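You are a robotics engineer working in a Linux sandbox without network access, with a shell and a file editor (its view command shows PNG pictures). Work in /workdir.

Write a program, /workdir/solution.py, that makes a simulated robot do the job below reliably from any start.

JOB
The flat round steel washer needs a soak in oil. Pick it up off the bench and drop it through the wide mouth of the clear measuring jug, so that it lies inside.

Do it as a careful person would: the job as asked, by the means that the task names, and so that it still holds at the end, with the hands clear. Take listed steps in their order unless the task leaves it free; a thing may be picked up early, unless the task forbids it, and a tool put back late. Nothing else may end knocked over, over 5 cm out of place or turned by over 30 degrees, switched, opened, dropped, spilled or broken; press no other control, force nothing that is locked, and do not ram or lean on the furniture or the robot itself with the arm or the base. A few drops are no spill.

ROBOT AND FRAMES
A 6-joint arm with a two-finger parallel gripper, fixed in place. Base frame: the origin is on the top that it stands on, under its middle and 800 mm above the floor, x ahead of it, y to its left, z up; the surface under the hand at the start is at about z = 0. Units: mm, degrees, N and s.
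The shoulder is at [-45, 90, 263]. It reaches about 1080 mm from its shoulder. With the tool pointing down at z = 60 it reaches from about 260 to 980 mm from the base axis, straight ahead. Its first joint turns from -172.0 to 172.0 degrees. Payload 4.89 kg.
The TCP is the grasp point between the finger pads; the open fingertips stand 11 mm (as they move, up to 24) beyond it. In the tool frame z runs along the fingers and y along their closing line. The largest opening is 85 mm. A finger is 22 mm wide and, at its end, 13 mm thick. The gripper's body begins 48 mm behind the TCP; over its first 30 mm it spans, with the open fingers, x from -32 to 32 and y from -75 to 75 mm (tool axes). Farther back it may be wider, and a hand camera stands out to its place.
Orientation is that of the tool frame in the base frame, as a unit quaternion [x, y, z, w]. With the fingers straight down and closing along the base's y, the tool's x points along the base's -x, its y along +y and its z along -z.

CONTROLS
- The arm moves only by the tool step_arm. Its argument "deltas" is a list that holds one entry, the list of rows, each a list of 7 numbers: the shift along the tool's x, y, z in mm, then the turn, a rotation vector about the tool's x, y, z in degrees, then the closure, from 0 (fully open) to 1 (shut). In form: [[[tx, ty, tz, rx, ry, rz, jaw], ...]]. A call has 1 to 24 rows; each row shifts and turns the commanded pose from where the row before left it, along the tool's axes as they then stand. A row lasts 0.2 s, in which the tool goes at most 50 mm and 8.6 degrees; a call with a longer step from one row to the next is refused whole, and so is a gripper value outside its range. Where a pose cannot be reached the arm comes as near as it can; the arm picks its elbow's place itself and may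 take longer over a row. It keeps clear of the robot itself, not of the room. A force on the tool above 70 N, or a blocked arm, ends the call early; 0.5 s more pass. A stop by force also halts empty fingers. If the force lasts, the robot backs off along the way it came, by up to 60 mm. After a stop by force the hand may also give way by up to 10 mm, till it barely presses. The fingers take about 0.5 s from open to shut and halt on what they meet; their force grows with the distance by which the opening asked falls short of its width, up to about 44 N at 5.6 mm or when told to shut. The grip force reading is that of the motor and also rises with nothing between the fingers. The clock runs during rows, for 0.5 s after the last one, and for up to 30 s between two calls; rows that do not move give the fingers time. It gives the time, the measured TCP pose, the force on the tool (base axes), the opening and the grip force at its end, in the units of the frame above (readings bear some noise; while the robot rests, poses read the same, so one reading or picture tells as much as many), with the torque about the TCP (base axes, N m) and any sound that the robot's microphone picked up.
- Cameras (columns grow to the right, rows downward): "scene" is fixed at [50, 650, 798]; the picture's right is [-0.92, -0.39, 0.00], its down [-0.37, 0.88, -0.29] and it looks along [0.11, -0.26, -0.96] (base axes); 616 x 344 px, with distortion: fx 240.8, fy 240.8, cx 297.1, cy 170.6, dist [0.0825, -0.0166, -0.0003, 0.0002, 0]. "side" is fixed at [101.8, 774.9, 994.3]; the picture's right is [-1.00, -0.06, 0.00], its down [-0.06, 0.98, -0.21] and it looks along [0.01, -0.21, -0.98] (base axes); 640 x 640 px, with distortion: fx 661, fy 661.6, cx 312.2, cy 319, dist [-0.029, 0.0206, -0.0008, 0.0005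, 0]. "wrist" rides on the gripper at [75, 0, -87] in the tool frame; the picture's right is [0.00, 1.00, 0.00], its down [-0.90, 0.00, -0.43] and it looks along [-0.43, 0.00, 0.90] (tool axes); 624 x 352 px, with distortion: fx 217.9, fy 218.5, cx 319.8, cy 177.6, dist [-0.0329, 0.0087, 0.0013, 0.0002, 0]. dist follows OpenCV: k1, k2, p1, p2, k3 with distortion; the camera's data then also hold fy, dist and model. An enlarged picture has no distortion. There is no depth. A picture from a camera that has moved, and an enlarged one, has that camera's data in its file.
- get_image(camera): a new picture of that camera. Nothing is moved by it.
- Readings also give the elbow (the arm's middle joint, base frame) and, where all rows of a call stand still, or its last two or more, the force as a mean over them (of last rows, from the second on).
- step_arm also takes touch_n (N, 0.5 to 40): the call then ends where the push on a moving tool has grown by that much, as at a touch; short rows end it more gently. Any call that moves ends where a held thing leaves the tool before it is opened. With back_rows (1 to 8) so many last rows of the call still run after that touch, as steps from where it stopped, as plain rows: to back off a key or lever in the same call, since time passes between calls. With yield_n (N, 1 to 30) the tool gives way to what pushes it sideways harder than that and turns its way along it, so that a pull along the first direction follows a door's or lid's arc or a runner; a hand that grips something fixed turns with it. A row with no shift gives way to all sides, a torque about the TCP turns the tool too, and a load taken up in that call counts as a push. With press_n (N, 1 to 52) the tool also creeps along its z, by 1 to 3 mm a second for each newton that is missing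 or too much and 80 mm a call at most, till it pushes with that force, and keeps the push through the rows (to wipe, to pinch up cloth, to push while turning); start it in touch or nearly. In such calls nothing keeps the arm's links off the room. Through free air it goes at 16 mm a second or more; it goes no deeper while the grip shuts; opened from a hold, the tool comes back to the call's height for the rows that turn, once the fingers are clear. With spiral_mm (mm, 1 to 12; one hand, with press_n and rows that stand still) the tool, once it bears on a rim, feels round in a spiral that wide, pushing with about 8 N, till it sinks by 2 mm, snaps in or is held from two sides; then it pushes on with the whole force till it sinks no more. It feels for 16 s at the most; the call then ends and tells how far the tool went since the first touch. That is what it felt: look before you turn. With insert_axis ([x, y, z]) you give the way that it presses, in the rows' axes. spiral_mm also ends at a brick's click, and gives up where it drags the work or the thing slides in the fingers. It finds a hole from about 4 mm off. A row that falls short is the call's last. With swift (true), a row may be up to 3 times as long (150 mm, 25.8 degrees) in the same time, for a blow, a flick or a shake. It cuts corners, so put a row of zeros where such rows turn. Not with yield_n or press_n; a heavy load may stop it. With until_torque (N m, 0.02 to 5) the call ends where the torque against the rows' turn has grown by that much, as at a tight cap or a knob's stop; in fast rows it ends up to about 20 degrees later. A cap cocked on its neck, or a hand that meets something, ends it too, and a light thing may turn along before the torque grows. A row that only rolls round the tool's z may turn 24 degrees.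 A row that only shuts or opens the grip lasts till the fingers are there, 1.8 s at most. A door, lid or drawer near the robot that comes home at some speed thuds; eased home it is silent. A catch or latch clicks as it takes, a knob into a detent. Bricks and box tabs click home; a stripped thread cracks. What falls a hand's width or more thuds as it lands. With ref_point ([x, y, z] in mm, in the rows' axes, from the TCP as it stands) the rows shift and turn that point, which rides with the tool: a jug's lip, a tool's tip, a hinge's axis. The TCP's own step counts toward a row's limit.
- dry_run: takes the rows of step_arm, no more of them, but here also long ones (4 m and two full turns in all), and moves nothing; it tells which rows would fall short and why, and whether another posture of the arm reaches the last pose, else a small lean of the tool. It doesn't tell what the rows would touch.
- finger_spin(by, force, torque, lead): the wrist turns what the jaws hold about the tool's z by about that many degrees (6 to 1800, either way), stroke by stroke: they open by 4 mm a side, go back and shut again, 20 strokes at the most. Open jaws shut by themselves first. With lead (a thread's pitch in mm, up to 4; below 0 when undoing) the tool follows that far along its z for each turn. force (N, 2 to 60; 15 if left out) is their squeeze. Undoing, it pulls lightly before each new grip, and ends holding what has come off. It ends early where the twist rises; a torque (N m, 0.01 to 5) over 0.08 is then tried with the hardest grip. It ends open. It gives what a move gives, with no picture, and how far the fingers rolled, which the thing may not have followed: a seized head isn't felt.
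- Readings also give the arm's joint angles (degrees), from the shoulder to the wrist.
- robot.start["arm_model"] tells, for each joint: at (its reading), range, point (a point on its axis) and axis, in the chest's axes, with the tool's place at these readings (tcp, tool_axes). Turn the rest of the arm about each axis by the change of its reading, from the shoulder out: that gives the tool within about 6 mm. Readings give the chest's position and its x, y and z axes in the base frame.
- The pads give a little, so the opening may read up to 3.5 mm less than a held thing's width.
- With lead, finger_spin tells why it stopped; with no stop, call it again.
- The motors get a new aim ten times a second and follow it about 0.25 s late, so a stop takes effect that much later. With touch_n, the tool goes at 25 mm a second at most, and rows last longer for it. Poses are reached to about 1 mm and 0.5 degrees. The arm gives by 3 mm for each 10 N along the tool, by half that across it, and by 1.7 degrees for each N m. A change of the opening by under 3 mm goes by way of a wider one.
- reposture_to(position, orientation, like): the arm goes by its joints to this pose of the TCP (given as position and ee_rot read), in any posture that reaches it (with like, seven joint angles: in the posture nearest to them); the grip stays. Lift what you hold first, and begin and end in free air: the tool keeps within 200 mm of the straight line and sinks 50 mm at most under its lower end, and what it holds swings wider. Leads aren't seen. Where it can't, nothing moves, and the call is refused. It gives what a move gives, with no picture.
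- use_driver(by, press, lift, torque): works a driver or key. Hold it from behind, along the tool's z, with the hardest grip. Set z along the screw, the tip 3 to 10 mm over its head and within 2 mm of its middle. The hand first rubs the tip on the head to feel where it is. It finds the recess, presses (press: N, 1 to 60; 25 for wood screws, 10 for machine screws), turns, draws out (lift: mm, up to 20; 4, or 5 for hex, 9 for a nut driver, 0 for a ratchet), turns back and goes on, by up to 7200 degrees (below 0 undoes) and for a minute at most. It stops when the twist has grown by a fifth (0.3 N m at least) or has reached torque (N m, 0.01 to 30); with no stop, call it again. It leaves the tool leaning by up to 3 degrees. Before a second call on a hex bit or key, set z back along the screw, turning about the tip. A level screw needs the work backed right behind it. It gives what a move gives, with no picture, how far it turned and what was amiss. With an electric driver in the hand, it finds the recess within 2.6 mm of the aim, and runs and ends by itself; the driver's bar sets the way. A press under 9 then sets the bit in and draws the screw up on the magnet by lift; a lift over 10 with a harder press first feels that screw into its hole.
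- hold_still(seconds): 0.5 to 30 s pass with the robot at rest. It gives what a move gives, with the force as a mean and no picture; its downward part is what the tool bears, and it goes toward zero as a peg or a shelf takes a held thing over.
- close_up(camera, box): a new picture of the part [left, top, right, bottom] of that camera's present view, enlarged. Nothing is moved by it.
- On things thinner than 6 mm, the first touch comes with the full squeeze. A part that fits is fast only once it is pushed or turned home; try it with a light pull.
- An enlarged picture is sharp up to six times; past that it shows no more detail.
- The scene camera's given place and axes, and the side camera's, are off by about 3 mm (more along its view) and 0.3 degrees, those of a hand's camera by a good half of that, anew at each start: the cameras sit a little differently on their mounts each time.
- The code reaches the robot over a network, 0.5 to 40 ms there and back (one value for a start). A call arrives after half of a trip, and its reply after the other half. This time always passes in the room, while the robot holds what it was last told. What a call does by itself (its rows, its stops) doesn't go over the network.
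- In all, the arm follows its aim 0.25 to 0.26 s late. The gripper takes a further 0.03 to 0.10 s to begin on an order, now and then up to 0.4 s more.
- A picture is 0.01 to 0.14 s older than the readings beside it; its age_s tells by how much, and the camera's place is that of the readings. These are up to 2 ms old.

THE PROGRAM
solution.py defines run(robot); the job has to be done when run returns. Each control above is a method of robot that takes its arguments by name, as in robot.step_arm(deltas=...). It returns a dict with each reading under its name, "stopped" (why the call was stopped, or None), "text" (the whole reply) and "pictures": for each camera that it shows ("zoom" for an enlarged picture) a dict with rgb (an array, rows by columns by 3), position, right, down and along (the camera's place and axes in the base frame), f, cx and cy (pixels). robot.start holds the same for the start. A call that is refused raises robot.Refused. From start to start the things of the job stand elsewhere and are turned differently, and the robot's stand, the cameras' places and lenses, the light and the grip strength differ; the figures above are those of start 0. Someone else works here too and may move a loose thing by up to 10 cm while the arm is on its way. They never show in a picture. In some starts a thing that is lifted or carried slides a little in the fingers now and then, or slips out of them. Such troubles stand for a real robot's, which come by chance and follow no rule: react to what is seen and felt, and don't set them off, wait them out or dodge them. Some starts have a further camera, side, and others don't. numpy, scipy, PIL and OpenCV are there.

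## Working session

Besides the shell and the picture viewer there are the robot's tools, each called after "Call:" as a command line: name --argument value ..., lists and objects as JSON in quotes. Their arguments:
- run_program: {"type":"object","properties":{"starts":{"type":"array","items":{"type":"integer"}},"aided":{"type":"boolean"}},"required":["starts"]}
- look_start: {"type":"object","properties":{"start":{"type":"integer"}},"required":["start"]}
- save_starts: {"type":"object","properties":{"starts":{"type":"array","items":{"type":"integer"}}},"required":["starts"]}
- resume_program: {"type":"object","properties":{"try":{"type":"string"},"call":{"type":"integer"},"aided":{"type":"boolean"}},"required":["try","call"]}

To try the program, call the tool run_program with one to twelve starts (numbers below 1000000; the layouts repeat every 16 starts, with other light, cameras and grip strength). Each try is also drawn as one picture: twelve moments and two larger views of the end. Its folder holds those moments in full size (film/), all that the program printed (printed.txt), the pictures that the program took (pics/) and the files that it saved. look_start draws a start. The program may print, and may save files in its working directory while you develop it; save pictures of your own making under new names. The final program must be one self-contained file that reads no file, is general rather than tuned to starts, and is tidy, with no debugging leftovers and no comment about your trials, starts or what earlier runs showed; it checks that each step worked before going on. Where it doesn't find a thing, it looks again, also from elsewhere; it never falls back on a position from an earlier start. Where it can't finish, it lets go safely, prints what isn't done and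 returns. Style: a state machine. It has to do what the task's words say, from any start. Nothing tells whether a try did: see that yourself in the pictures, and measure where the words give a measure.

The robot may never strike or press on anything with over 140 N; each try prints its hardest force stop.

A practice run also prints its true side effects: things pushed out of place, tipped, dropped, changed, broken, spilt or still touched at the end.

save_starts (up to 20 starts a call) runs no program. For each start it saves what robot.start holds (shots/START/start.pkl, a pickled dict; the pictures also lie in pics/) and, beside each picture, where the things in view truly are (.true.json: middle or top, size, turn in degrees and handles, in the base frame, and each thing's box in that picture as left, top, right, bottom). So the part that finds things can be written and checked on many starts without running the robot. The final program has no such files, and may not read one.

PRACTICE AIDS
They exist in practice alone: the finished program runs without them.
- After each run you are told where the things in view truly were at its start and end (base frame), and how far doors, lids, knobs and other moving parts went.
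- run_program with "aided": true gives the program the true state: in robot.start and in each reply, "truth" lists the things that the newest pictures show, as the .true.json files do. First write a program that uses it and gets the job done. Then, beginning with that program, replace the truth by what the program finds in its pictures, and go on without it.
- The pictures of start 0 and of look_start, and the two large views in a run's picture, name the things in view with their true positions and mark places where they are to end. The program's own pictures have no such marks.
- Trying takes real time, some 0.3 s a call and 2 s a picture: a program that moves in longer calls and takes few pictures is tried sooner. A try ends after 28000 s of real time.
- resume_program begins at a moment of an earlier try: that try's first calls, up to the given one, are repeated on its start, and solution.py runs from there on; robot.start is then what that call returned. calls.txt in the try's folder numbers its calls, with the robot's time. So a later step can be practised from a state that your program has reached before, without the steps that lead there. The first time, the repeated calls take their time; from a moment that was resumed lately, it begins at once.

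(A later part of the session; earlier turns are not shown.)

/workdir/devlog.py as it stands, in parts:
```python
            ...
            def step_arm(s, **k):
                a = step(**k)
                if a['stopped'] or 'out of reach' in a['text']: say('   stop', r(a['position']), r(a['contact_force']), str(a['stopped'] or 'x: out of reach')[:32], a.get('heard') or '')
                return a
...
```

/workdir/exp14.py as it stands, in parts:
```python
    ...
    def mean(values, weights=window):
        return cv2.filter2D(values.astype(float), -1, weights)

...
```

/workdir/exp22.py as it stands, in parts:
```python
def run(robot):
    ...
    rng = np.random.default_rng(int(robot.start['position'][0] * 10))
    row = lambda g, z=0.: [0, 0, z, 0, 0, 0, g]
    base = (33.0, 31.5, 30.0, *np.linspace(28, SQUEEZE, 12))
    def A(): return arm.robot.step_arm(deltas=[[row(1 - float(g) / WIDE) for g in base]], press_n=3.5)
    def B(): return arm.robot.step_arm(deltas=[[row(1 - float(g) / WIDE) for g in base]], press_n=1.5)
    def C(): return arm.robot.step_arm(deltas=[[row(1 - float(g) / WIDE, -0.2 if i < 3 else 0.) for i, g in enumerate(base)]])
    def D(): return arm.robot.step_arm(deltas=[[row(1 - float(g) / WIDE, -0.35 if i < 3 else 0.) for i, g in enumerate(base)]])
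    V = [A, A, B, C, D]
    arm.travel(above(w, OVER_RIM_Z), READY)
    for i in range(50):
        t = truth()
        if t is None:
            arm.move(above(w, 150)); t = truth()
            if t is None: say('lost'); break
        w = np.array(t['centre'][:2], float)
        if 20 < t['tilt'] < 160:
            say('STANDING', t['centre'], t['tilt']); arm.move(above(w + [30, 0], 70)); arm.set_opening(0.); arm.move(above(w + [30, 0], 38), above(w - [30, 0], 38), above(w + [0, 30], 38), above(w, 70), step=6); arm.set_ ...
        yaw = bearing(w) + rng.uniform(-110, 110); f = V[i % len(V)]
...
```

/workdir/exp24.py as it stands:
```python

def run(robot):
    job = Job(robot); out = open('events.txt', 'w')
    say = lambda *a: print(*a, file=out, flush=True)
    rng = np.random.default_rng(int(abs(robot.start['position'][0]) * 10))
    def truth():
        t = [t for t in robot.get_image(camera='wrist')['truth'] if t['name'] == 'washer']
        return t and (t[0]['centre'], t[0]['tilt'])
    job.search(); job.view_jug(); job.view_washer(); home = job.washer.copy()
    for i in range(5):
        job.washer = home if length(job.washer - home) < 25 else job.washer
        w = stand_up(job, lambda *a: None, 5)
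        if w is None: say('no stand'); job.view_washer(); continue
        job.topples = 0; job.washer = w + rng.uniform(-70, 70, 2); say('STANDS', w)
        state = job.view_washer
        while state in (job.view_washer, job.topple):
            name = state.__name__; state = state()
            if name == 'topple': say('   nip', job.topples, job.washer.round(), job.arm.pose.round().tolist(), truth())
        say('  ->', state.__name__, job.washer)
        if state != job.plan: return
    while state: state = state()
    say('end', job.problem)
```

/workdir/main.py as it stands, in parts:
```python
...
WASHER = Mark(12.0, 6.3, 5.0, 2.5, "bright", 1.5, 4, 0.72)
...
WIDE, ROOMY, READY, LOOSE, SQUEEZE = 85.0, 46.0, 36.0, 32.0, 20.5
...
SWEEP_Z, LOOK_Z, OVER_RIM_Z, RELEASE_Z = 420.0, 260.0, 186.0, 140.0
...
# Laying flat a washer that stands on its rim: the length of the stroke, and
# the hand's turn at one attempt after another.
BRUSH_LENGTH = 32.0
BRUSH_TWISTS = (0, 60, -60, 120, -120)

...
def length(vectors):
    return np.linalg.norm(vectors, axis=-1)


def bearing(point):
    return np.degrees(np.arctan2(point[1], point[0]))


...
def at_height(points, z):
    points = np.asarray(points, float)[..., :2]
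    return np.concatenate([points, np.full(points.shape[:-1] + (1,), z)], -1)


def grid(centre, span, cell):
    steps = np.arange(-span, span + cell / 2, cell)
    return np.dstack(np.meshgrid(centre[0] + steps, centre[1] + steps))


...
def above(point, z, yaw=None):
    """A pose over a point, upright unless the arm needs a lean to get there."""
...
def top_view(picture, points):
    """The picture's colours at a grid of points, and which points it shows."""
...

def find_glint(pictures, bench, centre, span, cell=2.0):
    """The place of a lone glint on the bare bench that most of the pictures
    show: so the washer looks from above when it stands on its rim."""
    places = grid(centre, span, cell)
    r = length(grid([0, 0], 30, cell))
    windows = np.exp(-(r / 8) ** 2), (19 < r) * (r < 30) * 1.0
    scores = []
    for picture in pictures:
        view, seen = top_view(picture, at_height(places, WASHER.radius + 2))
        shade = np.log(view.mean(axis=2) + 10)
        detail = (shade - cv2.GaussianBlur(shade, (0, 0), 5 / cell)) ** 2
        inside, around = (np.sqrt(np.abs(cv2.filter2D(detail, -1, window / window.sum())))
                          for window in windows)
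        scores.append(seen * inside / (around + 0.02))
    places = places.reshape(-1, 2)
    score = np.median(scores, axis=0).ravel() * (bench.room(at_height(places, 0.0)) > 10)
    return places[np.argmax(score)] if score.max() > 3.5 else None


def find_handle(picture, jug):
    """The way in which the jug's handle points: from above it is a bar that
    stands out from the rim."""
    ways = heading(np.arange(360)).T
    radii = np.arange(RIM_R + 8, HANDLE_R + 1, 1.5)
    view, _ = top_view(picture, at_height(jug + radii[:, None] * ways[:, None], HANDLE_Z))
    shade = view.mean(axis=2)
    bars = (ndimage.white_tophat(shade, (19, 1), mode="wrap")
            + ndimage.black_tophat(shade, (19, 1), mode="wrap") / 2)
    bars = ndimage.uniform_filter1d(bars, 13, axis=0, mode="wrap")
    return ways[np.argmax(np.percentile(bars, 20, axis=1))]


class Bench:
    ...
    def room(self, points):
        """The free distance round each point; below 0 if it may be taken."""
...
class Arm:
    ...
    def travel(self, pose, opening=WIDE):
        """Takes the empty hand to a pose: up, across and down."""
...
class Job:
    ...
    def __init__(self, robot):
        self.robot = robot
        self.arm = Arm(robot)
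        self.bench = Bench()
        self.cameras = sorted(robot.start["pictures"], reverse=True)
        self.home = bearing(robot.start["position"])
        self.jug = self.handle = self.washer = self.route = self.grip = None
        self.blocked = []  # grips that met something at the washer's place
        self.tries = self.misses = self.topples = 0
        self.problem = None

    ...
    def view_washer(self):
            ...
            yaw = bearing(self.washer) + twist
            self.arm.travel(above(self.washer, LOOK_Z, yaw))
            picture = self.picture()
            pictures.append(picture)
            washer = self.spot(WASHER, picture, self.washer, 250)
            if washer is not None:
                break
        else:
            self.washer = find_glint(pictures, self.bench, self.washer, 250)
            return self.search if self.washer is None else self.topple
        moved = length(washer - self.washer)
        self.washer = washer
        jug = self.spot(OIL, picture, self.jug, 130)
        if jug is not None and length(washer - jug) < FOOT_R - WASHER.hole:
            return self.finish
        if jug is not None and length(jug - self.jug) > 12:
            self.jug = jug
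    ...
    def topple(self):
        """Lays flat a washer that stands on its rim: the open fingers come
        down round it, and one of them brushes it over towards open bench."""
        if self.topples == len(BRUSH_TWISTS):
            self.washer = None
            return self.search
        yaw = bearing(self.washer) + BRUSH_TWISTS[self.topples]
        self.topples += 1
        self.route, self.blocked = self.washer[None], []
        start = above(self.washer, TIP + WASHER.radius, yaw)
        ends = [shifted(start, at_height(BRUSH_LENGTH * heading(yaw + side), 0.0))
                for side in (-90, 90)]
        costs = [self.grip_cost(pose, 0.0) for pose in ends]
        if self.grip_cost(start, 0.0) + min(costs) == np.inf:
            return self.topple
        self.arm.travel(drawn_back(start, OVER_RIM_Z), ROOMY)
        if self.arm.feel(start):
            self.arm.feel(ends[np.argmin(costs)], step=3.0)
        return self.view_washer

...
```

Call:
run_program --starts '[107,110,114,116,14]' --aided true

```text
start 107: the program ran to its end; ended at 244 s after 136 calls; force stops 0; side effects: none; picture: runs/042_start107/film.png
truly, at the start (base frame, mm): washer middle [104.0, 520.0, 1.0], turned 120.0 degrees; measuring jug middle [213.0, 784.0, 73.0], turned -57.0 degrees; lid thumb screw middle [204.0, 493.0, 69.0], turned -94.0 degrees; bolt middle [40.0, 490.0, 9.0], turned -90.0 degrees; module lid middle [265.0, 570.0, 70.0], turned -94.0 degrees; lid thumb screw middle [315.0, 485.0, 69.0], turned -94.0 degrees; lid thumb screw middle [215.0, 655.0, 69.0], turned -94.0 degrees
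truly, at the end (base frame, mm): washer middle [59.0, 537.0, 12.0], turned -152.0 degrees; measuring jug middle [213.0, 784.0, 73.0], turned -57.0 degrees; lid thumb screw middle [204.0, 493.0, 69.0], turned -94.0 degrees; lid thumb screw middle [216.0, 655.0, 69.0], turned -94.0 degrees; bolt middle [40.0, 490.0, 9.0], turned -90.0 degrees; module lid middle [266.0, 570.0, 70.0], turned -94.0 degrees; electronic module middle [254.0, 571.0, 30.0], turned -94.0 degrees; lid thumb screw middle [316.0, 485.0, 69.0], turned -94.0 degrees; lid thumb screw middle [327.0, 647.0, 69.0], turned -94.0 degrees
truly, parts that move: red nest clamp turns from -2 (shut) to 95 (open) degrees: 95 at the start, 95 to 95 on the way, 95 at the end; contact pins slides from 0 (shut) to 2 (open) mm: -0 at the start, -0 to -0 on the way, -0 at the end; left bench drawer slides from 0 (shut) to 360 (open) mm: 0 at the start, 0 to 0 on the way, 0 at the end

start 110: the program ran to its end; ended at 771 s after 386 calls; force stops 0; side effects: none; picture: runs/042_start110/film.png
truly, at the start (base frame, mm): washer middle [17.0, 536.0, 1.0], turned -84.0 degrees; measuring jug middle [151.0, 895.0, 73.0], turned -134.0 degrees; bolt middle [-134.0, 500.0, 9.0], turned -90.0 degrees
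truly, at the end (base frame, mm): washer middle [161.0, 910.0, 5.0], turned -81.0 degrees; measuring jug middle [151.0, 895.0, 73.0], turned -134.0 degrees; lid thumb screw middle [416.0, 846.0, 69.0], turned -66.0 degrees; lid thumb screw middle [165.0, 605.0, 69.0], turned -94.0 degrees; lid thumb screw middle [277.0, 597.0, 69.0], turned -94.0 degrees; lid thumb screw middle [518.0, 892.0, 69.0], turned -66.0 degrees; module lid middle [500.0, 795.0, 70.0], turned -66.0 degrees; lid thumb screw middle [482.0, 698.0, 69.0], turned -66.0 degrees; electronic module middle [489.0, 790.0, 30.0], turned -66.0 degrees
truly, parts that move: left bench drawer slides from 0 (shut) to 360 (open) mm: 0 at the start, 0 to 0 on the way, 0 at the end; contact pins slides from 0 (shut) to 2 (open) mm: -0 at the start, -0 to -0 on the way, -0 at the end

start 114: the program ran to its end; ended at 868 s after 417 calls; force stops 0; side effects: none; picture: runs/042_start114/film.png
truly, at the start (base frame, mm): washer middle [345.0, 404.0, 1.0], turned 115.0 degrees; measuring jug middle [700.0, 311.0, 73.0], turned 80.0 degrees
truly, at the end (base frame, mm): washer middle [698.0, 298.0, 5.0], turned -132.0 degrees; measuring jug middle [700.0, 311.0, 73.0], turned 80.0 degrees; lid thumb screw middle [618.0, 156.0, 69.0], turned -139.0 degrees; lid thumb screw middle [544.0, 240.0, 69.0], turned -139.0 degrees; lid thumb screw middle [892.0, 234.0, 69.0], turned -111.0 degrees; module lid middle [520.0, 145.0, 70.0], turned -139.0 degrees; lid thumb screw middle [834.0, 82.0, 69.0], turned -111.0 degrees; module lid middle [916.0, 138.0, 70.0], turned -111.0 degrees; electronic module middle [512.0, 154.0, 30.0], turned -139.0 degrees; electronic module middle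 [905.0, 142.0, 30.0], turned -111.0 degrees; lid thumb screw middle [495.0, 50.0, 69.0], turned -139.0 degrees; lid thumb screw middle [422.0, 134.0, 69.0], turned -139.0 degrees; lid thumb screw middle [939.0, 42.0, 69.0], turned -111.0 degrees
truly, parts that move: left bench drawer slides from 0 (shut) to 360 (open) mm: 0 at the start, 0 to 0 on the way, 0 at the end

start 116: the program ran to its end; ended at 712 s after 367 calls; force stops 0; side effects: none; picture: runs/042_start116/film.png
truly, at the start (base frame, mm): washer middle [358.0, 488.0, 1.0], turned -147.0 degrees; measuring jug middle [712.0, 504.0, 73.0], turned 114.0 degrees; lid thumb screw middle [495.0, 120.0, 69.0], turned -139.0 degrees; module lid middle [520.0, 216.0, 70.0], turned -139.0 degrees; lid thumb screw middle [618.0, 227.0, 69.0], turned -139.0 degrees; lid thumb screw middle [422.0, 205.0, 69.0], turned -139.0 degrees; lid thumb screw middle [544.0, 311.0, 69.0], turned -139.0 degrees; electronic module middle [512.0, 225.0, 30.0], turned -139.0 degrees; ink pad middle [633.0, -17.0, 8.0], turned -135.0 degrees; red nest clamp middle [234.0, -134.0, 222.0], turned to 95.0 degrees (shut -2.0, open 95.0); lid thumb screw middle [834.0, 153.0, 69.0], turned -111.0 degrees; bench scale tare button middle [432.0, -165.0, 19.0], slid to -0.0 (shut 0.0, open 2.0)
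truly, at the end (base frame, mm): washer middle [718.0, 490.0, 5.0], turned -82.0 degrees; measuring jug middle [712.0, 504.0, 73.0], turned 114.0 degrees; lid thumb screw middle [544.0, 311.0, 69.0], turned -139.0 degrees; lid thumb screw middle [892.0, 304.0, 69.0], turned -111.0 degrees; lid thumb screw middle [618.0, 227.0, 69.0], turned -139.0 degrees; module lid middle [520.0, 216.0, 70.0], turned -139.0 degrees; module lid middle [916.0, 209.0, 70.0], turned -111.0 degrees; bolt middle [419.0, 422.0, 9.0], turned -152.0 degrees; lid thumb screw middle [834.0, 153.0, 69.0], turned -111.0 degrees; lid thumb screw middle [997.0, 264.0, 69.0], turned -111.0 degrees; electronic module middle [904.0, 213.0, 30.0], turned -111.0 degrees; electronic module middle [512.0, 225.0, 30.0], turned -139.0 degrees
truly, parts that move: red nest clamp turns from -2 (shut) to 95 (open) degrees: 95 at the start, 95 to 95 on the way, 95 at the end; bench scale tare button slides from 0 (shut) to 2 (open) mm: -0 at the start, -0 to -0 on the way, -0 at the end; left bench drawer slides from 0 (shut) to 360 (open) mm: 0 at the start, 0 to 0 on the way, 0 at the end

start 14: the program ran to its end; ended at 592 s after 304 calls; force stops 0; side effects: none; picture: runs/042_start14/film.png
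truly, at the start (base frame, mm): washer middle [17.0, 536.0, 1.0], turned -84.0 degrees; measuring jug middle [151.0, 895.0, 73.0], turned -134.0 degrees; lid thumb screw middle [165.0, 605.0, 69.0], turned -94.0 degrees; lid thumb screw middle [154.0, 443.0, 69.0], turned -94.0 degrees; module lid middle [215.0, 520.0, 70.0], turned -94.0 degrees; bolt middle [-134.0, 500.0, 9.0], turned -90.0 degrees; lid thumb screw middle [277.0, 597.0, 69.0], turned -94.0 degrees
truly, at the end (base frame, mm): washer middle [163.0, 907.0, 5.0], turned 19.0 degrees; measuring jug middle [151.0, 895.0, 73.0], turned -134.0 degrees; lid thumb screw middle [416.0, 846.0, 69.0], turned -66.0 degrees; lid thumb screw middle [165.0, 605.0, 69.0], turned -94.0 degrees; lid thumb screw middle [277.0, 597.0, 69.0], turned -94.0 degrees; lid thumb screw middle [518.0, 892.0, 69.0], turned -66.0 degrees; module lid middle [500.0, 795.0, 70.0], turned -66.0 degrees; electronic module middle [489.0, 790.0, 30.0], turned -66.0 degrees
truly, parts that move: contact pins slides from 0 (shut) to 2 (open) mm: -0 at the start, -0 to -0 on the way, -0 at the end; left bench drawer slides from 0 (shut) to 360 (open) mm: 0 at the start, 0 to 0 on the way, 0 at the end
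```

```bash
cd /workdir; for d in runs/042_*; do echo == $d; grep -v -e '-> plan' $d/events.txt | sed 's/\.0//g; s/, /,/g; s/  */ /g' | tr '\n' ' ' | sed 's/STANDS/\nS/g'; echo; done
```

```text
== runs/042_start107

S [100. 522.]  nip 1 [102. 522.] [69,532,37,79,0,0] ([81,525,12],89)  nip 2 [ 82. 526.] [102,550,36,141,0,0] ([85,539,1],0) 
S [ 79. 538.]  nip 1 [ 78. 539.] [46,544,35,82,-0,-0] ([59,537,12],90)  -> search None 
== runs/042_start110

S [ 19. 536.]  nip 1 [ 22. 535.] [-10,537,36,88,0,-0] ([3,535,12],90)  nip 2 [ 4. 537.] [-12,510,36,149,-0,0] ([-1,519,1],180) 
S [ 16. 538.]  nip 1 [ 16. 538.] [-17,541,37,88,-0,-0] ([-4,540,12],90)  nip 2 [ -2. 542.] [-19,513,37,151,-0,-0] ([-4,526,1],180) 
S [ 18. 536.]  nip 1 [ 22. 539.] [-10,540,36,88,-0,0] ([3,533,12],90)  nip 2 [ 4. 535.] [-12,507,35,149,0,0] ([-10,525,12],90)  nip 3 [ -8. 525.] [9,498,36,31,-0,-0] ([-10,511,1],0) 
S [-12. 511.]  nip 1 [-10. 512.] [22,513,35,91,-0,0] ([18,507,12],90)  nip 2 [ 20. 508.] [2,481,36,148,0,-0] ([14,495,1],180) 
S [ 13. 495.]  nip 1 [ 17. 497.] [-15,497,36,88,0,0] ([-3,495,12],90)  nip 2 [ -1. 495.] [-16,467,36,150,-0,-0] ([-5,480,1],0) end None 
== runs/042_start114

S [345. 407.]  nip 1 [348. 406.] [372,385,37,49,0,-0] ([362,395,12],90)  nip 2 [364. 396.] [394,405,36,107,0,-0] ([369,407,1],180) 
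S [343. 408.]  nip 1 [346. 409.] [370,387,36,50,0,0] ([360,394,12],90)  nip 2 [360. 395.] [391,404,37,108,-0,-0] ([369,404,1],180) no stand 
S [347. 407.]  nip 1 [348. 407.] [373,386,36,50,0,0] ([359,391,12],90)  nip 2 [362. 391.] [393,401,36,107,0,-0] ([372,394,1],180) 
S [370. 399.]  nip 1 [374. 399.] [398,378,36,47,-0,0] ([387,384,12],90)  nip 2 [390. 383.] [421,392,36,105,-0,0] ([397,393,1],180) end None 
== runs/042_start116

S [359. 487.]  nip 1 [362. 486.] [390,468,36,53,0,-0] ([379,480,12],90)  nip 2 [380. 482.] [410,494,36,111,-0,0] ([399,488,12],90)  nip 3 [398. 488.] [403,519,36,-10,-0,-0] ([395,501,1],180) 
S [396. 502.]  nip 1 [398. 503.] [422,483,36,52,0,-0] ([400,485,1],0) 
S [404. 484.]  nip 1 [406. 486.] [431,465,36,50,0,-0] ([420,472,12],90)  nip 2 [420. 476.] [450,486,36,108,0,0] ([430,483,1],180) 
S [431. 484.]  nip 1 [433. 485.] [456,465,36,48,-0,0] ([446,472,12],90)  nip 2 [447. 477.] [476,484,35,107,0,-0] ([457,481,1],180) 
S [456. 481.]  nip 1 [458. 483.] [481,461,37,47,-0,0] ([470,468,12],90)  nip 2 [472. 469.] [503,476,36,105,0,-0] ([479,478,1],180) end None 
== runs/042_start14

S [ 17. 534.]  nip 1 [ 20. 532.] [-14,535,38,88,-0,0] ([-5,543,2],3) 
S [ 19. 535.]  nip 1 [ 21. 534.] [-10,536,36,88,-0,-0] ([0,543,1],0) 
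S [ 18. 536.]  nip 1 [ 20. 534.] [-12,535,37,88,0,-0] ([1,535,12],88)  nip 2 [ 4. 534.] [-11,507,36,150,0,-0] ([0,520,1],180) 
S [ 18. 536.]  nip 1 [ 21. 535.] [-11,536,38,88,0,-0] ([2,536,12],90)  nip 2 [ 3. 537.] [-13,510,35,150,0,0] ([3,523,1],0) 
S [ 19. 535.]  nip 1 [ 22. 534.] [-10,536,37,88,0,-0] ([3,535,12],90)  nip 2 [ 4. 536.] [-12,508,36,150,0,0] ([2,522,1],180) end None 
```

```bash
cd /workdir && python3 - <<'E'
s = open('main.py').read()
def rep(a, b):
    global s
    assert s.count(a) == 1, (a, s.count(a))
    s = s.replace(a, b)
def cut(a, b, new=''):
    global s
    i = s.index(a); j = s.index(b, i); s = s[:i] + new + s[j:]
cut('def find_glint', 'def find_handle', '''def find_glint(pictures, bench, centre, span, cell=2.0):
    """The place and the lengthwise bearing of a lone glint on the bare bench:
    so the washer looks from above when it stands on its rim."""
    places = grid(centre, span, cell)
    details = []
    for picture in pictures:
        view, seen = top_view(picture, at_height(places, WASHER.radius + 2))
        shade = np.log(view.mean(axis=2) + 10)
        details.append(seen * (shade - cv2.GaussianBlur(shade, (0, 0), 5 / cell)) ** 2)
    detail = np.mean(details, axis=0)
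    r = length(grid([0, 0], 30, cell))
    inside, around = (np.sqrt(np.abs(cv2.filter2D(detail, -1, window / window.sum())))
                      for window in (np.exp(-(r / 8) ** 2), 1.0 * (19 < r) * (r < 30)))
    bare = bench.room(at_height(places, 0.0).reshape(-1, 3)) > 10
    score = (inside / (around + 0.02)).ravel() * bare
    if score.max() < 3.5:
        return None, None
    place = places.reshape(-1, 2)[np.argmax(score)]
    near = length(places - place) < WASHER.radius + 3
    _, axes = np.linalg.eigh(np.cov(places[near].T, aweights=detail[near] ** 0.5))
    return place, bearing(axes[:, -1])


''')
rep('''            self.washer = find_glint(pictures''', '''            self.washer, self.edge = find_glint(pictures''')
rep('''        self.blocked = []  # grips that met something at the washer's place
''', '''        self.edge = None   # the bearing of a standing washer's rim
        self.blocked = []  # grips that met something at the washer's place
''')
rep('''        yaw = bearing(self.washer) + BRUSH_TWISTS[self.topples]
''', '''        out = bearing(self.washer)
        yaw = out + (self.edge - out + 90) % 180 - 90 + BRUSH_TWISTS[self.topples]
''')
rep('''# the hand's turn at one attempt after another.
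BRUSH_LENGTH = 32.0
BRUSH_TWISTS = (0, 60, -60, 120, -120)''', '''# by how much it is off square to the washer's face at each attempt.
BRUSH_LENGTH = 32.0
BRUSH_TWISTS = (0, 30, -30, 55, -55)''')
open('main.py', 'w').write(s)
E
cat > t16.py <<'E'
import numpy as np,main as M
from t14 import S
T={'107':-21,'110':-23,'114':115,'115':-23,'116':128,'108':-45}
for n,k,P,c,w,b in S:
    g,a=M.find_glint(P,b,c,250)
    print(n,k,'d%.0f'%M.length(c-w),None if g is None else 'e%.0f'%M.length(g-w)+(' a%.0f'%((a-T[n]+90)%180-90) if n in T and k=='pos' else ''),end=' | ')
E
python3 t16.py
```

```text
105 neg d135 e9 | 105 neg d143 e2 | 107 neg d233 None | 107 pos d0 e3 a-2 | 107 pos d98 e3 a1 | 107 pos d108 e2 a5 | 107 pos d235 None | 110 neg d312 None | 110 pos d0 e2 a1 | 110 pos d98 e3 a-2 | 110 pos d108 e2 a4 | 110 pos d313 None | 113 neg d10 e2 | 113 neg d220 e4 | 114 neg d250 None | 114 pos d0 e3 a-1 | 114 pos d98 e4 a-5 | 114 pos d108 e4 a3 | 114 pos d250 e2 a-20 | 115 neg d251 None | 115 pos d0 e0 a-3 | 115 pos d98 e0 a-1 | 115 pos d108 e2 a-0 | 115 pos d252 None | 116 neg d221 e10 | 116 pos d0 e2 a4 | 116 pos d98 e4 a-5 | 116 pos d108 e4 a8 | 116 pos d221 e6 a19 | 12 neg d368 None | 12 neg d127 e23 | 14 pos d0 e3 | 14 pos d67 e2 | 14 pos d94 e2 | 108 pos d8 e4 a6 | 
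```

```bash
cd /workdir && cat main.py stand.py exp24.py > solution.py
```

```text
(no output)
```

Call:
run_program --starts '[107,110,114,108]' --aided true

```text
start 107: the program ran to its end; ended at 569 s after 316 calls; force stops 0; side effects: none; picture: runs/043_start107/film.png
truly, at the start (base frame, mm): washer middle [104.0, 520.0, 1.0], turned 120.0 degrees; measuring jug middle [213.0, 784.0, 73.0], turned -57.0 degrees; lid thumb screw middle [204.0, 493.0, 69.0], turned -94.0 degrees; bolt middle [40.0, 490.0, 9.0], turned -90.0 degrees; module lid middle [265.0, 570.0, 70.0], turned -94.0 degrees; lid thumb screw middle [315.0, 485.0, 69.0], turned -94.0 degrees; lid thumb screw middle [215.0, 655.0, 69.0], turned -94.0 degrees
truly, at the end (base frame, mm): washer middle [208.0, 803.0, 5.0], turned -94.0 degrees; measuring jug middle [217.0, 788.0, 73.0], turned -57.0 degrees; lid thumb screw middle [216.0, 654.0, 69.0], turned -94.0 degrees; lid thumb screw middle [327.0, 647.0, 69.0], turned -94.0 degrees; module lid middle [266.0, 570.0, 70.0], turned -94.0 degrees; lid thumb screw middle [466.0, 896.0, 69.0], turned -66.0 degrees; electronic module middle [254.0, 571.0, 30.0], turned -94.0 degrees; lid thumb screw middle [204.0, 493.0, 69.0], turned -94.0 degrees; lid thumb screw middle [532.0, 748.0, 69.0], turned -66.0 degrees; lid thumb screw middle [316.0, 485.0, 69.0], turned -94.0 degrees; module lid middle [550.0, 845.0, 70.0], turned -66.0 degrees; electronic module middle [539.0, 840.0, 30.0], turned -66.0 degrees; lid thumb screw middle [568.0, 942.0, 69.0], turned -66.0 degrees
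truly, parts that move: red nest clamp turns from -2 (shut) to 95 (open) degrees: 95 at the start, 95 to 95 on the way, 95 at the end; contact pins slides from 0 (shut) to 2 (open) mm: -0 at the start, -0 to -0 on the way, -0 at the end; left bench drawer slides from 0 (shut) to 360 (open) mm: 0 at the start, 0 to 0 on the way, 0 at the end; bench scale tare button slides from 0 (shut) to 2 (open) mm: -0 at the start, -0 to -0 on the way, -0 at the end

start 110: the program ran to its end; ended at 512 s after 277 calls; force stops 0; side effects: none; picture: runs/043_start110/film.png
truly, at the start (base frame, mm): washer middle [17.0, 536.0, 1.0], turned -84.0 degrees; measuring jug middle [151.0, 895.0, 73.0], turned -134.0 degrees; bolt middle [-134.0, 500.0, 9.0], turned -90.0 degrees
truly, at the end (base frame, mm): washer middle [162.0, 911.0, 5.0], turned -106.0 degrees; measuring jug middle [151.0, 895.0, 73.0], turned -134.0 degrees; lid thumb screw middle [416.0, 846.0, 69.0], turned -66.0 degrees; lid thumb screw middle [165.0, 605.0, 69.0], turned -94.0 degrees; lid thumb screw middle [277.0, 597.0, 69.0], turned -94.0 degrees; lid thumb screw middle [518.0, 892.0, 69.0], turned -66.0 degrees; module lid middle [500.0, 795.0, 70.0], turned -66.0 degrees; lid thumb screw middle [482.0, 698.0, 69.0], turned -66.0 degrees; electronic module middle [489.0, 790.0, 30.0], turned -66.0 degrees
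truly, parts that move: left bench drawer slides from 0 (shut) to 360 (open) mm: 0 at the start, 0 to 0 on the way, 0 at the end; contact pins slides from 0 (shut) to 2 (open) mm: -0 at the start, -0 to -0 on the way, -0 at the end

start 114: the program ran to its end; ended at 503 s after 270 calls; force stops 0; side effects: none; picture: runs/043_start114/film.png
truly, at the start (base frame, mm): washer middle [345.0, 404.0, 1.0], turned 115.0 degrees; measuring jug middle [700.0, 311.0, 73.0], turned 80.0 degrees
truly, at the end (base frame, mm): washer middle [699.0, 300.0, 5.0], turned 120.0 degrees; measuring jug middle [700.0, 311.0, 73.0], turned 80.0 degrees; lid thumb screw middle [618.0, 156.0, 69.0], turned -139.0 degrees; lid thumb screw middle [544.0, 240.0, 69.0], turned -139.0 degrees; lid thumb screw middle [892.0, 234.0, 69.0], turned -111.0 degrees; module lid middle [520.0, 145.0, 70.0], turned -139.0 degrees; lid thumb screw middle [834.0, 82.0, 69.0], turned -111.0 degrees; module lid middle [916.0, 138.0, 70.0], turned -111.0 degrees; electronic module middle [512.0, 154.0, 30.0], turned -139.0 degrees; electronic module middle [905.0, 142.0, 30.0], turned -111.0 degrees; lid thumb screw middle [495.0, 50.0, 69.0], turned -139.0 degrees; lid thumb screw middle [422.0, 134.0, 69.0], turned -139.0 degrees; lid thumb screw middle [939.0, 42.0, 69.0], turned -111.0 degrees
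truly, parts that move: left bench drawer slides from 0 (shut) to 360 (open) mm: 0 at the start, 0 to 0 on the way, 0 at the end

start 108: the program crashed; ended at 555 s after 273 calls; force stops 0; side effects: none; picture: runs/043_start108/film.png
truly, at the start (base frame, mm): washer middle [230.0, 317.0, 1.0], turned -64.0 degrees; measuring jug middle [682.0, 366.0, 73.0], turned -140.0 degrees; lid thumb screw middle [579.0, 276.0, 69.0], turned -139.0 degrees; lid thumb screw middle [457.0, 169.0, 69.0], turned -139.0 degrees; module lid middle [555.0, 180.0, 70.0], turned -139.0 degrees; lid thumb screw middle [653.0, 191.0, 69.0], turned -139.0 degrees; lid thumb screw middle [531.0, 85.0, 69.0], turned -139.0 degrees
truly, at the end (base frame, mm): washer middle [479.0, 87.0, 12.0], turned -47.0 degrees; measuring jug middle [682.0, 366.0, 73.0], turned -140.0 degrees; bolt middle [320.0, 387.0, 9.0], turned -135.0 degrees; lid thumb screw middle [457.0, 169.0, 69.0], turned -139.0 degrees; lid thumb screw middle [579.0, 276.0, 69.0], turned -139.0 degrees; module lid middle [555.0, 180.0, 70.0], turned -139.0 degrees; left bench drawer middle [403.0, 304.0, -125.0], slid to 0.0 (shut 0.0, open 360.0); electronic module middle [547.0, 189.0, 30.0], turned -139.0 degrees; lid thumb screw middle [531.0, 85.0, 69.0], turned -139.0 degrees
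truly, parts that move: left bench drawer slides from 0 (shut) to 360 (open) mm: 0 at the start, 0 to 0 on the way, 0 at the end; contact pins slides from 0 (shut) to 2 (open) mm: -0 at the start, -0 to -0 on the way, -0 at the end
Traceback (most recent call last):
  File "solution.py", line 757, in run
    job.washer = home if length(job.washer - home) < 25 else job.washer
                                ~~~~~~~~~~~^~~~~~
TypeError: unsupported operand type(s) for -: 'NoneType' and 'float'
```

```bash
cd /workdir; for d in runs/043_*; do echo == $d; grep -v -e '-> plan' $d/events.txt | sed 's/\.0//g; s/, /,/g; s/  */ /g' | tr '\n' ' ' | sed 's/STANDS/\nS/g'; echo; done
```

```text
== runs/043_start107

S [103. 520.]  nip 1 [105. 520.] [116,550,35,163,-0,-0] ([109,532,1],0) 
S [104. 520.]  nip 1 [105. 521.] [94,551,35,21,-0,0] ([104,534,1],0) 
S [105. 521.]  nip 1 [107. 522.] [103,554,35,7,0,0] ([105,535,1],0) 
S [ 99. 523.]  nip 1 [ 99. 524.] [108,555,36,167,0,0] ([103,535,1],0) 
S [ 89. 546.]  nip 1 [ 90. 547.] [113,568,36,132,0,0] ([98,555,1],0) end None 
== runs/043_start108
no stand no stand no stand 
== runs/043_start110

S [ 17. 535.]  nip 1 [ 18. 536.] [25,567,35,167,0,0] ([22,547,1],0) 
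S [ 15. 535.]  nip 1 [ 17. 537.] [18,570,35,178,0,0] ([15,549,1],0) 
S [ 17. 536.]  nip 1 [ 19. 539.] [13,571,34,13,0,0] ([13,549,1],0) 
S [ 19. 534.]  nip 1 [ 21. 535.] [18,566,36,2,0,-0] ([20,548,1],0) 
S [ 17. 537.]  nip 1 [ 19. 539.] [22,572,36,178,0,0] ([18,551,1],0) end None 
== runs/043_start114

S [343. 409.]  nip 1 [346. 410.] [373,426,36,121,0,-0] ([354,416,1],0) 
S [345. 409.]  nip 1 [346. 412.] [334,382,36,-21,0,-0] ([339,396,1],180) 
S [347. 406.]  nip 1 [348. 408.] [334,379,36,-25,-0,-0] ([341,394,1],0) 
S [345. 405.]  nip 1 [347. 405.] [370,426,36,133,0,-0] ([355,414,1],0) 
S [345. 406.]  nip 1 [347. 409.] [329,383,36,-36,-0,-0] ([337,395,1],180) end None 
```

```bash
cd /workdir && cp main.py main_v6.py; python3 - <<'E'
s=open('exp22.py').read()
i=s.index('    def A()'); j=s.index('    arm.travel(above(w, OVER_RIM_Z)')
s=s[:i]+'''    slow = (33.0, 31.0, 29.0, 27.5, *np.linspace(26.5, SQUEEZE, 18))
    def mk(name, gaps, n):
        f = lambda: arm.robot.step_arm(deltas=[[row(1 - float(g) / WIDE) for g in gaps]], press_n=n)
        f.__name__ = name; return f
    V = [mk('p35', base, 3.5), mk('p15', base, 1.5), mk('slow35', slow, 3.5), mk('slow20', slow, 2.0)]
'''+s[j:]
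s=s.replace('range(50)','range(100)')
open('exp25.py','w').write(s)
E
cat main.py exp25.py > solution.py
```

```text
(no output)
```

Call:
run_program --starts '[108,44,60,106]' --aided true

```text
start 108: the program ran to its end; ended at 1664 s after 1054 calls; force stops 1, the hardest at 70 N; side effects: none; picture: runs/044_start108/film.png
truly, at the start (base frame, mm): washer middle [230.0, 317.0, 1.0], turned -64.0 degrees; measuring jug middle [682.0, 366.0, 73.0], turned -140.0 degrees; lid thumb screw middle [579.0, 276.0, 69.0], turned -139.0 degrees; lid thumb screw middle [457.0, 169.0, 69.0], turned -139.0 degrees; module lid middle [555.0, 180.0, 70.0], turned -139.0 degrees; lid thumb screw middle [653.0, 191.0, 69.0], turned -139.0 degrees; lid thumb screw middle [531.0, 85.0, 69.0], turned -139.0 degrees
truly, at the end (base frame, mm): washer middle [231.0, 318.0, 1.0], turned -60.0 degrees; measuring jug middle [682.0, 366.0, 73.0], turned -140.0 degrees; bolt middle [320.0, 387.0, 9.0], turned -135.0 degrees; left bench drawer middle [403.0, 304.0, -125.0], slid to 0.0 (shut 0.0, open 360.0); lid thumb screw middle [457.0, 169.0, 69.0], turned -139.0 degrees; electronic module middle [547.0, 189.0, 30.0], turned -139.0 degrees; lid thumb screw middle [579.0, 276.0, 69.0], turned -139.0 degrees; module lid middle [555.0, 180.0, 70.0], turned -139.0 degrees; lid thumb screw middle [531.0, 85.0, 69.0], turned -139.0 degrees; contact pins middle [382.0, -57.0, 16.0], slid to -0.0 (shut 0.0, open 2.0); lid thumb screw middle [653.0, 191.0, 69.0], turned -139.0 degrees
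truly, parts that move: left bench drawer slides from 0 (shut) to 360 (open) mm: 0 at the start, 0 to 0 on the way, 0 at the end; contact pins slides from 0 (shut) to 2 (open) mm: -0 at the start, -0 to -0 on the way, -0 at the end

start 44: the program ran to its end; ended at 1676 s after 1009 calls; force stops 1, the hardest at 70 N; side effects: none; picture: runs/044_start44/film.png
truly, at the start (base frame, mm): washer middle [230.0, 317.0, 1.0], turned -64.0 degrees; measuring jug middle [682.0, 366.0, 73.0], turned -140.0 degrees
truly, at the end (base frame, mm): washer middle [233.0, 314.0, 1.0], turned -60.0 degrees; measuring jug middle [682.0, 366.0, 73.0], turned -140.0 degrees; bolt middle [320.0, 387.0, 9.0], turned -135.0 degrees; left bench drawer middle [403.0, 304.0, -125.0], slid to 0.0 (shut 0.0, open 360.0); lid thumb screw middle [457.0, 169.0, 69.0], turned -139.0 degrees; electronic module middle [547.0, 189.0, 30.0], turned -139.0 degrees; lid thumb screw middle [579.0, 276.0, 69.0], turned -139.0 degrees; module lid middle [555.0, 180.0, 70.0], turned -139.0 degrees; lid thumb screw middle [531.0, 85.0, 69.0], turned -139.0 degrees; contact pins middle [382.0, -57.0, 16.0], slid to -0.0 (shut 0.0, open 2.0); lid thumb screw middle [653.0, 191.0, 69.0], turned -139.0 degrees
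truly, parts that move: left bench drawer slides from 0 (shut) to 360 (open) mm: 0 at the start, 0 to 0 on the way, 0 at the end; contact pins slides from 0 (shut) to 2 (open) mm: -0 at the start, -0 to -0 on the way, -0 at the end

start 60: the program ran to its end; ended at 1421 s after 804 calls; force stops 0; side effects: none; picture: runs/044_start60/film.png
truly, at the start (base frame, mm): washer middle [230.0, 318.0, 1.0], turned -64.0 degrees; measuring jug middle [682.0, 366.0, 73.0], turned -140.0 degrees; lid thumb screw middle [457.0, 170.0, 69.0], turned -139.0 degrees; lid thumb screw middle [579.0, 276.0, 69.0], turned -139.0 degrees; module lid middle [555.0, 180.0, 70.0], turned -139.0 degrees; bolt middle [320.0, 387.0, 9.0], turned -135.0 degrees; lid thumb screw middle [531.0, 85.0, 69.0], turned -139.0 degrees; lid thumb screw middle [653.0, 191.0, 69.0], turned -139.0 degrees; electronic module middle [547.0, 189.0, 30.0], turned -139.0 degrees
truly, at the end (base frame, mm): washer middle [175.0, 234.0, 1.0], turned -63.0 degrees; measuring jug middle [682.0, 366.0, 73.0], turned -140.0 degrees; bolt middle [320.0, 387.0, 9.0], turned -135.0 degrees; lid thumb screw middle [457.0, 170.0, 69.0], turned -139.0 degrees; left bench drawer middle [403.0, 304.0, -125.0], slid to 0.0 (shut 0.0, open 360.0); contact pins middle [382.0, -56.0, 16.0], slid to -0.0 (shut 0.0, open 2.0); electronic module middle [547.0, 189.0, 30.0], turned -139.0 degrees; module lid middle [555.0, 180.0, 70.0], turned -139.0 degrees; lid thumb screw middle [531.0, 85.0, 69.0], turned -139.0 degrees; lid thumb screw middle [579.0, 276.0, 69.0], turned -139.0 degrees
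truly, parts that move: left bench drawer slides from 0 (shut) to 360 (open) mm: 0 at the start, 0 to 0 on the way, 0 at the end; contact pins slides from 0 (shut) to 2 (open) mm: -0 at the start, -0 to -0 on the way, -0 at the end

start 106: the program crashed; ended at 1 s after 3 calls; force stops 0; side effects: none; picture: runs/044_start106/film.png
truly, at the start (base frame, mm): washer middle [-1.0, 431.0, 1.0], turned -114.0 degrees; measuring jug middle [143.0, 914.0, 73.0], turned 135.0 degrees; bolt middle [-48.0, 500.0, 9.0], turned -90.0 degrees; lid thumb screw middle [165.0, 605.0, 69.0], turned -94.0 degrees; lid thumb screw middle [154.0, 443.0, 69.0], turned -94.0 degrees; module lid middle [215.0, 520.0, 70.0], turned -94.0 degrees
truly, at the end (base frame, mm): washer middle [-1.0, 431.0, 1.0], turned -114.0 degrees; measuring jug middle [143.0, 914.0, 73.0], turned 135.0 degrees; bolt middle [-48.0, 500.0, 9.0], turned -90.0 degrees; lid thumb screw middle [165.0, 605.0, 69.0], turned -94.0 degrees; lid thumb screw middle [154.0, 443.0, 69.0], turned -94.0 degrees; module lid middle [215.0, 520.0, 70.0], turned -94.0 degrees
Traceback (most recent call last):
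  File "solution.py", line 734, in run
    rng = np.random.default_rng(int(robot.start['position'][0] * 10))
  File "numpy/random/_generator.pyx", line 5082, in numpy.random._generator.default_rng
  File "numpy/random/_pcg64.pyx", line 123, in numpy.random._pcg64.PCG64.__init__
  File "numpy/random/bit_generator.pyx", line 535, in numpy.random.bit_generator.BitGenerator.__init__
  File "numpy/random/bit_generator.pyx", line 315, in numpy.random.bit_generator.SeedSequence.__init__
  File "numpy/random/bit_generator.pyx", line 389, in numpy.random.bit_generator.SeedSequence.get_assembled_entropy
  File "numpy/random/bit_generator.pyx", line 140, in numpy.random.bit_generator._coerce_to_uint32_array
  File "numpy/random/bit_generator.pyx", line 70, in numpy.random.bit_generator._int_to_uint32_array
ValueError: expected non-negative integer
```

```bash
cd /workdir && cat runs/044_*/events.txt | awk '{print $1, $NF, ($0 ~ /70 N/ ? "force": ($0 ~ /STOP/ ? "left":""))}' | sort | uniq -c; grep -h -E "70 N|STAND|lost" runs/044_*/events.txt | sed 's/stopped in//; s/the force on the tool passed its limit at//' | cut -c1-200
```

```text
     27 p15 MISS 
     47 p15 OK 
      1 p15 OK left
     25 p35 MISS 
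      1 p35 MISS force
      1 p35 MISS left
     44 p35 OK 
      4 p35 OK left
     27 slow20 MISS 
      1 slow20 MISS left
     45 slow20 OK 
      2 slow20 OK left
     28 slow35 MISS 
     40 slow35 OK 
      1 slow35 OK force
      6 slow35 OK left
slow35 r392 tw-4 z0 23.0 f0 1.8 | dt5.1 z24.5 F[0.0, -0.1, 1.4] w25.9 g0.1 STOP  row 17:  70 N (the ([229.0, 319.0, 1.0], 0) again w23.4 ([229.0, 319.0, 1.0], 0) OK
p35 r393 tw-5 z0 23.2 f0 -0.2 | dt2.7 z24.7 F[1.1, -0.1, 0.8] w24.9 g0.0 STOP  row 9:  70 N (the  ([234.0, 315.0, 1.0], 0) again w20.8 ([234.0, 315.0, 1.0], 0) MISS
```

```bash
cd /workdir && cat runs/044_start{108,44}/events.txt | awk '{print $1, $NF, ($0 ~ /70 N/ ? "force": ($0 ~ /STOP/ ? "left":""))}' | sort | uniq -c; head -2 runs/044_start60/events.txt | cut -c1-150; cat main.py devlog.py > solution.py
```

```text
      2 p15 MISS 
     47 p15 OK 
      1 p15 OK left
      1 p35 MISS force
      1 p35 MISS left
     44 p35 OK 
      4 p35 OK left
      2 slow20 MISS 
      1 slow20 MISS left
     45 slow20 OK 
      2 slow20 OK left
      3 slow35 MISS 
     40 slow35 OK 
      1 slow35 OK force
      6 slow35 OK left
p35 r392 tw45 z0 22.9 f0 0.4 | dt4.3 z24.1 F[-0.2, -0.4, 1.4] w21.3 g0.0 MISS
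p15 r292 tw39 z0 63.4 f0 0.1 | dt0.7 z63.3 F[0.1, 0.0, 0.4] w33.0 g0.0 MISS
```

Call:
run_program --starts '[60,76,92]'

```text
start 60: the program ran to its end; ended at 73 s after 44 calls; force stops 0; side effects: none; picture: runs/045_start60/film.png
truly, at the start (base frame, mm): washer middle [230.0, 318.0, 1.0], turned -64.0 degrees; measuring jug middle [682.0, 366.0, 73.0], turned -140.0 degrees; lid thumb screw middle [457.0, 170.0, 69.0], turned -139.0 degrees; lid thumb screw middle [579.0, 276.0, 69.0], turned -139.0 degrees; module lid middle [555.0, 180.0, 70.0], turned -139.0 degrees; bolt middle [320.0, 387.0, 9.0], turned -135.0 degrees; lid thumb screw middle [531.0, 85.0, 69.0], turned -139.0 degrees; lid thumb screw middle [653.0, 191.0, 69.0], turned -139.0 degrees; electronic module middle [547.0, 189.0, 30.0], turned -139.0 degrees
truly, at the end (base frame, mm): washer middle [694.0, 373.0, 5.0], turned -59.0 degrees; measuring jug middle [682.0, 366.0, 73.0], turned -140.0 degrees; lid thumb screw middle [579.0, 276.0, 69.0], turned -139.0 degrees; lid thumb screw middle [653.0, 191.0, 69.0], turned -139.0 degrees; module lid middle [555.0, 180.0, 70.0], turned -139.0 degrees; lid thumb screw middle [928.0, 269.0, 69.0], turned -111.0 degrees; electronic module middle [547.0, 189.0, 30.0], turned -139.0 degrees; lid thumb screw middle [870.0, 118.0, 69.0], turned -111.0 degrees; lid thumb screw middle [457.0, 170.0, 69.0], turned -139.0 degrees; module lid middle [951.0, 173.0, 70.0], turned -111.0 degrees; lid thumb screw middle [531.0, 85.0, 69.0], turned -139.0 degrees; electronic module middle [940.0, 178.0, 30.0], turned -111.0 degrees; lid thumb screw middle [1032.0, 229.0, 69.0], turned -111.0 degrees
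truly, parts that move: left bench drawer slides from 0 (shut) to 360 (open) mm: 0 at the start, 0 to 0 on the way, 0 at the end; contact pins slides from 0 (shut) to 2 (open) mm: -0 at the start, -0 to -0 on the way, -0 at the end
Done: the washer lies in the jug.

start 76: the program ran to its end; ended at 74 s after 46 calls; force stops 1, the hardest at 70 N; side effects: none; picture: runs/045_start76/film.png
truly, at the start (base frame, mm): washer middle [230.0, 318.0, 1.0], turned -64.0 degrees; measuring jug middle [682.0, 366.0, 73.0], turned -140.0 degrees; bolt middle [320.0, 387.0, 9.0], turned -135.0 degrees; lid thumb screw middle [579.0, 276.0, 69.0], turned -139.0 degrees
truly, at the end (base frame, mm): washer middle [694.0, 377.0, 5.0], turned -61.0 degrees; measuring jug middle [682.0, 366.0, 73.0], turned -140.0 degrees; lid thumb screw middle [579.0, 276.0, 69.0], turned -139.0 degrees; lid thumb screw middle [653.0, 191.0, 69.0], turned -139.0 degrees; module lid middle [555.0, 180.0, 70.0], turned -139.0 degrees; lid thumb screw middle [928.0, 269.0, 69.0], turned -111.0 degrees; electronic module middle [547.0, 189.0, 30.0], turned -139.0 degrees; lid thumb screw middle [870.0, 118.0, 69.0], turned -111.0 degrees; lid thumb screw middle [457.0, 170.0, 69.0], turned -139.0 degrees; module lid middle [951.0, 173.0, 70.0], turned -111.0 degrees; lid thumb screw middle [531.0, 85.0, 69.0], turned -139.0 degrees; electronic module middle [940.0, 178.0, 30.0], turned -111.0 degrees; lid thumb screw middle [1032.0, 229.0, 69.0], turned -111.0 degrees
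truly, parts that move: left bench drawer slides from 0 (shut) to 360 (open) mm: 0 at the start, 0 to 0 on the way, 0 at the end; contact pins slides from 0 (shut) to 2 (open) mm: -0 at the start, -0 to -0 on the way, -0 at the end
Done: the washer lies in the jug.

start 92: the program ran to its end; ended at 122 s after 72 calls; force stops 1, the hardest at 70 N; side effects: none; picture: runs/045_start92/film.png
truly, at the start (base frame, mm): washer middle [230.0, 318.0, 1.0], turned -64.0 degrees; measuring jug middle [682.0, 366.0, 73.0], turned -140.0 degrees
truly, at the end (base frame, mm): washer middle [694.0, 377.0, 5.0], turned -67.0 degrees; measuring jug middle [682.0, 366.0, 73.0], turned -140.0 degrees; lid thumb screw middle [579.0, 276.0, 69.0], turned -139.0 degrees; lid thumb screw middle [653.0, 191.0, 69.0], turned -139.0 degrees; module lid middle [555.0, 180.0, 70.0], turned -139.0 degrees; lid thumb screw middle [928.0, 269.0, 69.0], turned -111.0 degrees; electronic module middle [547.0, 189.0, 30.0], turned -139.0 degrees; lid thumb screw middle [870.0, 118.0, 69.0], turned -111.0 degrees; lid thumb screw middle [457.0, 170.0, 69.0], turned -139.0 degrees; module lid middle [951.0, 173.0, 70.0], turned -111.0 degrees; lid thumb screw middle [531.0, 85.0, 69.0], turned -139.0 degrees; electronic module middle [940.0, 178.0, 30.0], turned -111.0 degrees; lid thumb screw middle [1032.0, 229.0, 69.0], turned -111.0 degrees
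truly, parts that move: left bench drawer slides from 0 (shut) to 360 (open) mm: 0 at the start, 0 to 0 on the way, 0 at the end; red nest clamp turns from -2 (shut) to 95 (open) degrees: 95 at the start, 95 to 95 on the way, 95 at the end; contact pins slides from 0 (shut) to 2 (open) mm: -0 at the start, -0 to -0 on the way, -0 at the end
Done: the washer lies in the jug.
```

```bash
cd /workdir && python3 brief.py 'runs/045_*'
```

```text
== runs/045_start60
searcht0 J[695,376] W[228,318] 
 G [229,317,24,-45,-0,0] end [578,468] STOP[230,316,24][0,0,0] the held thin grasp w23.3 f10.5 carry>dro drop>vie(thud) W[694,375]>finish
== runs/045_start76
searcht0 J[695,378] W[229,319] 
 G [230,318,24,-45,-0,0] end [579,469] grasp w23.5 f12.3 carry>dro drop>vie(thud) W[696,379]>finish
== runs/045_start92
searcht0 J[693,377] W[228,319] 
 G [229,318,24,-45,-0,0] end [568,459] reach>view_w W[193,231] 
 G [192,225,26,-99,2,15] end [573,461] grasp w23.6 f10.5 pull>vie W[243,271] 
 G [244,272,24,38,-0,-0] end [573,461] grasp w23.0 f7.4 carry>dro drop>vie(thud) W[694,379]>finish
```

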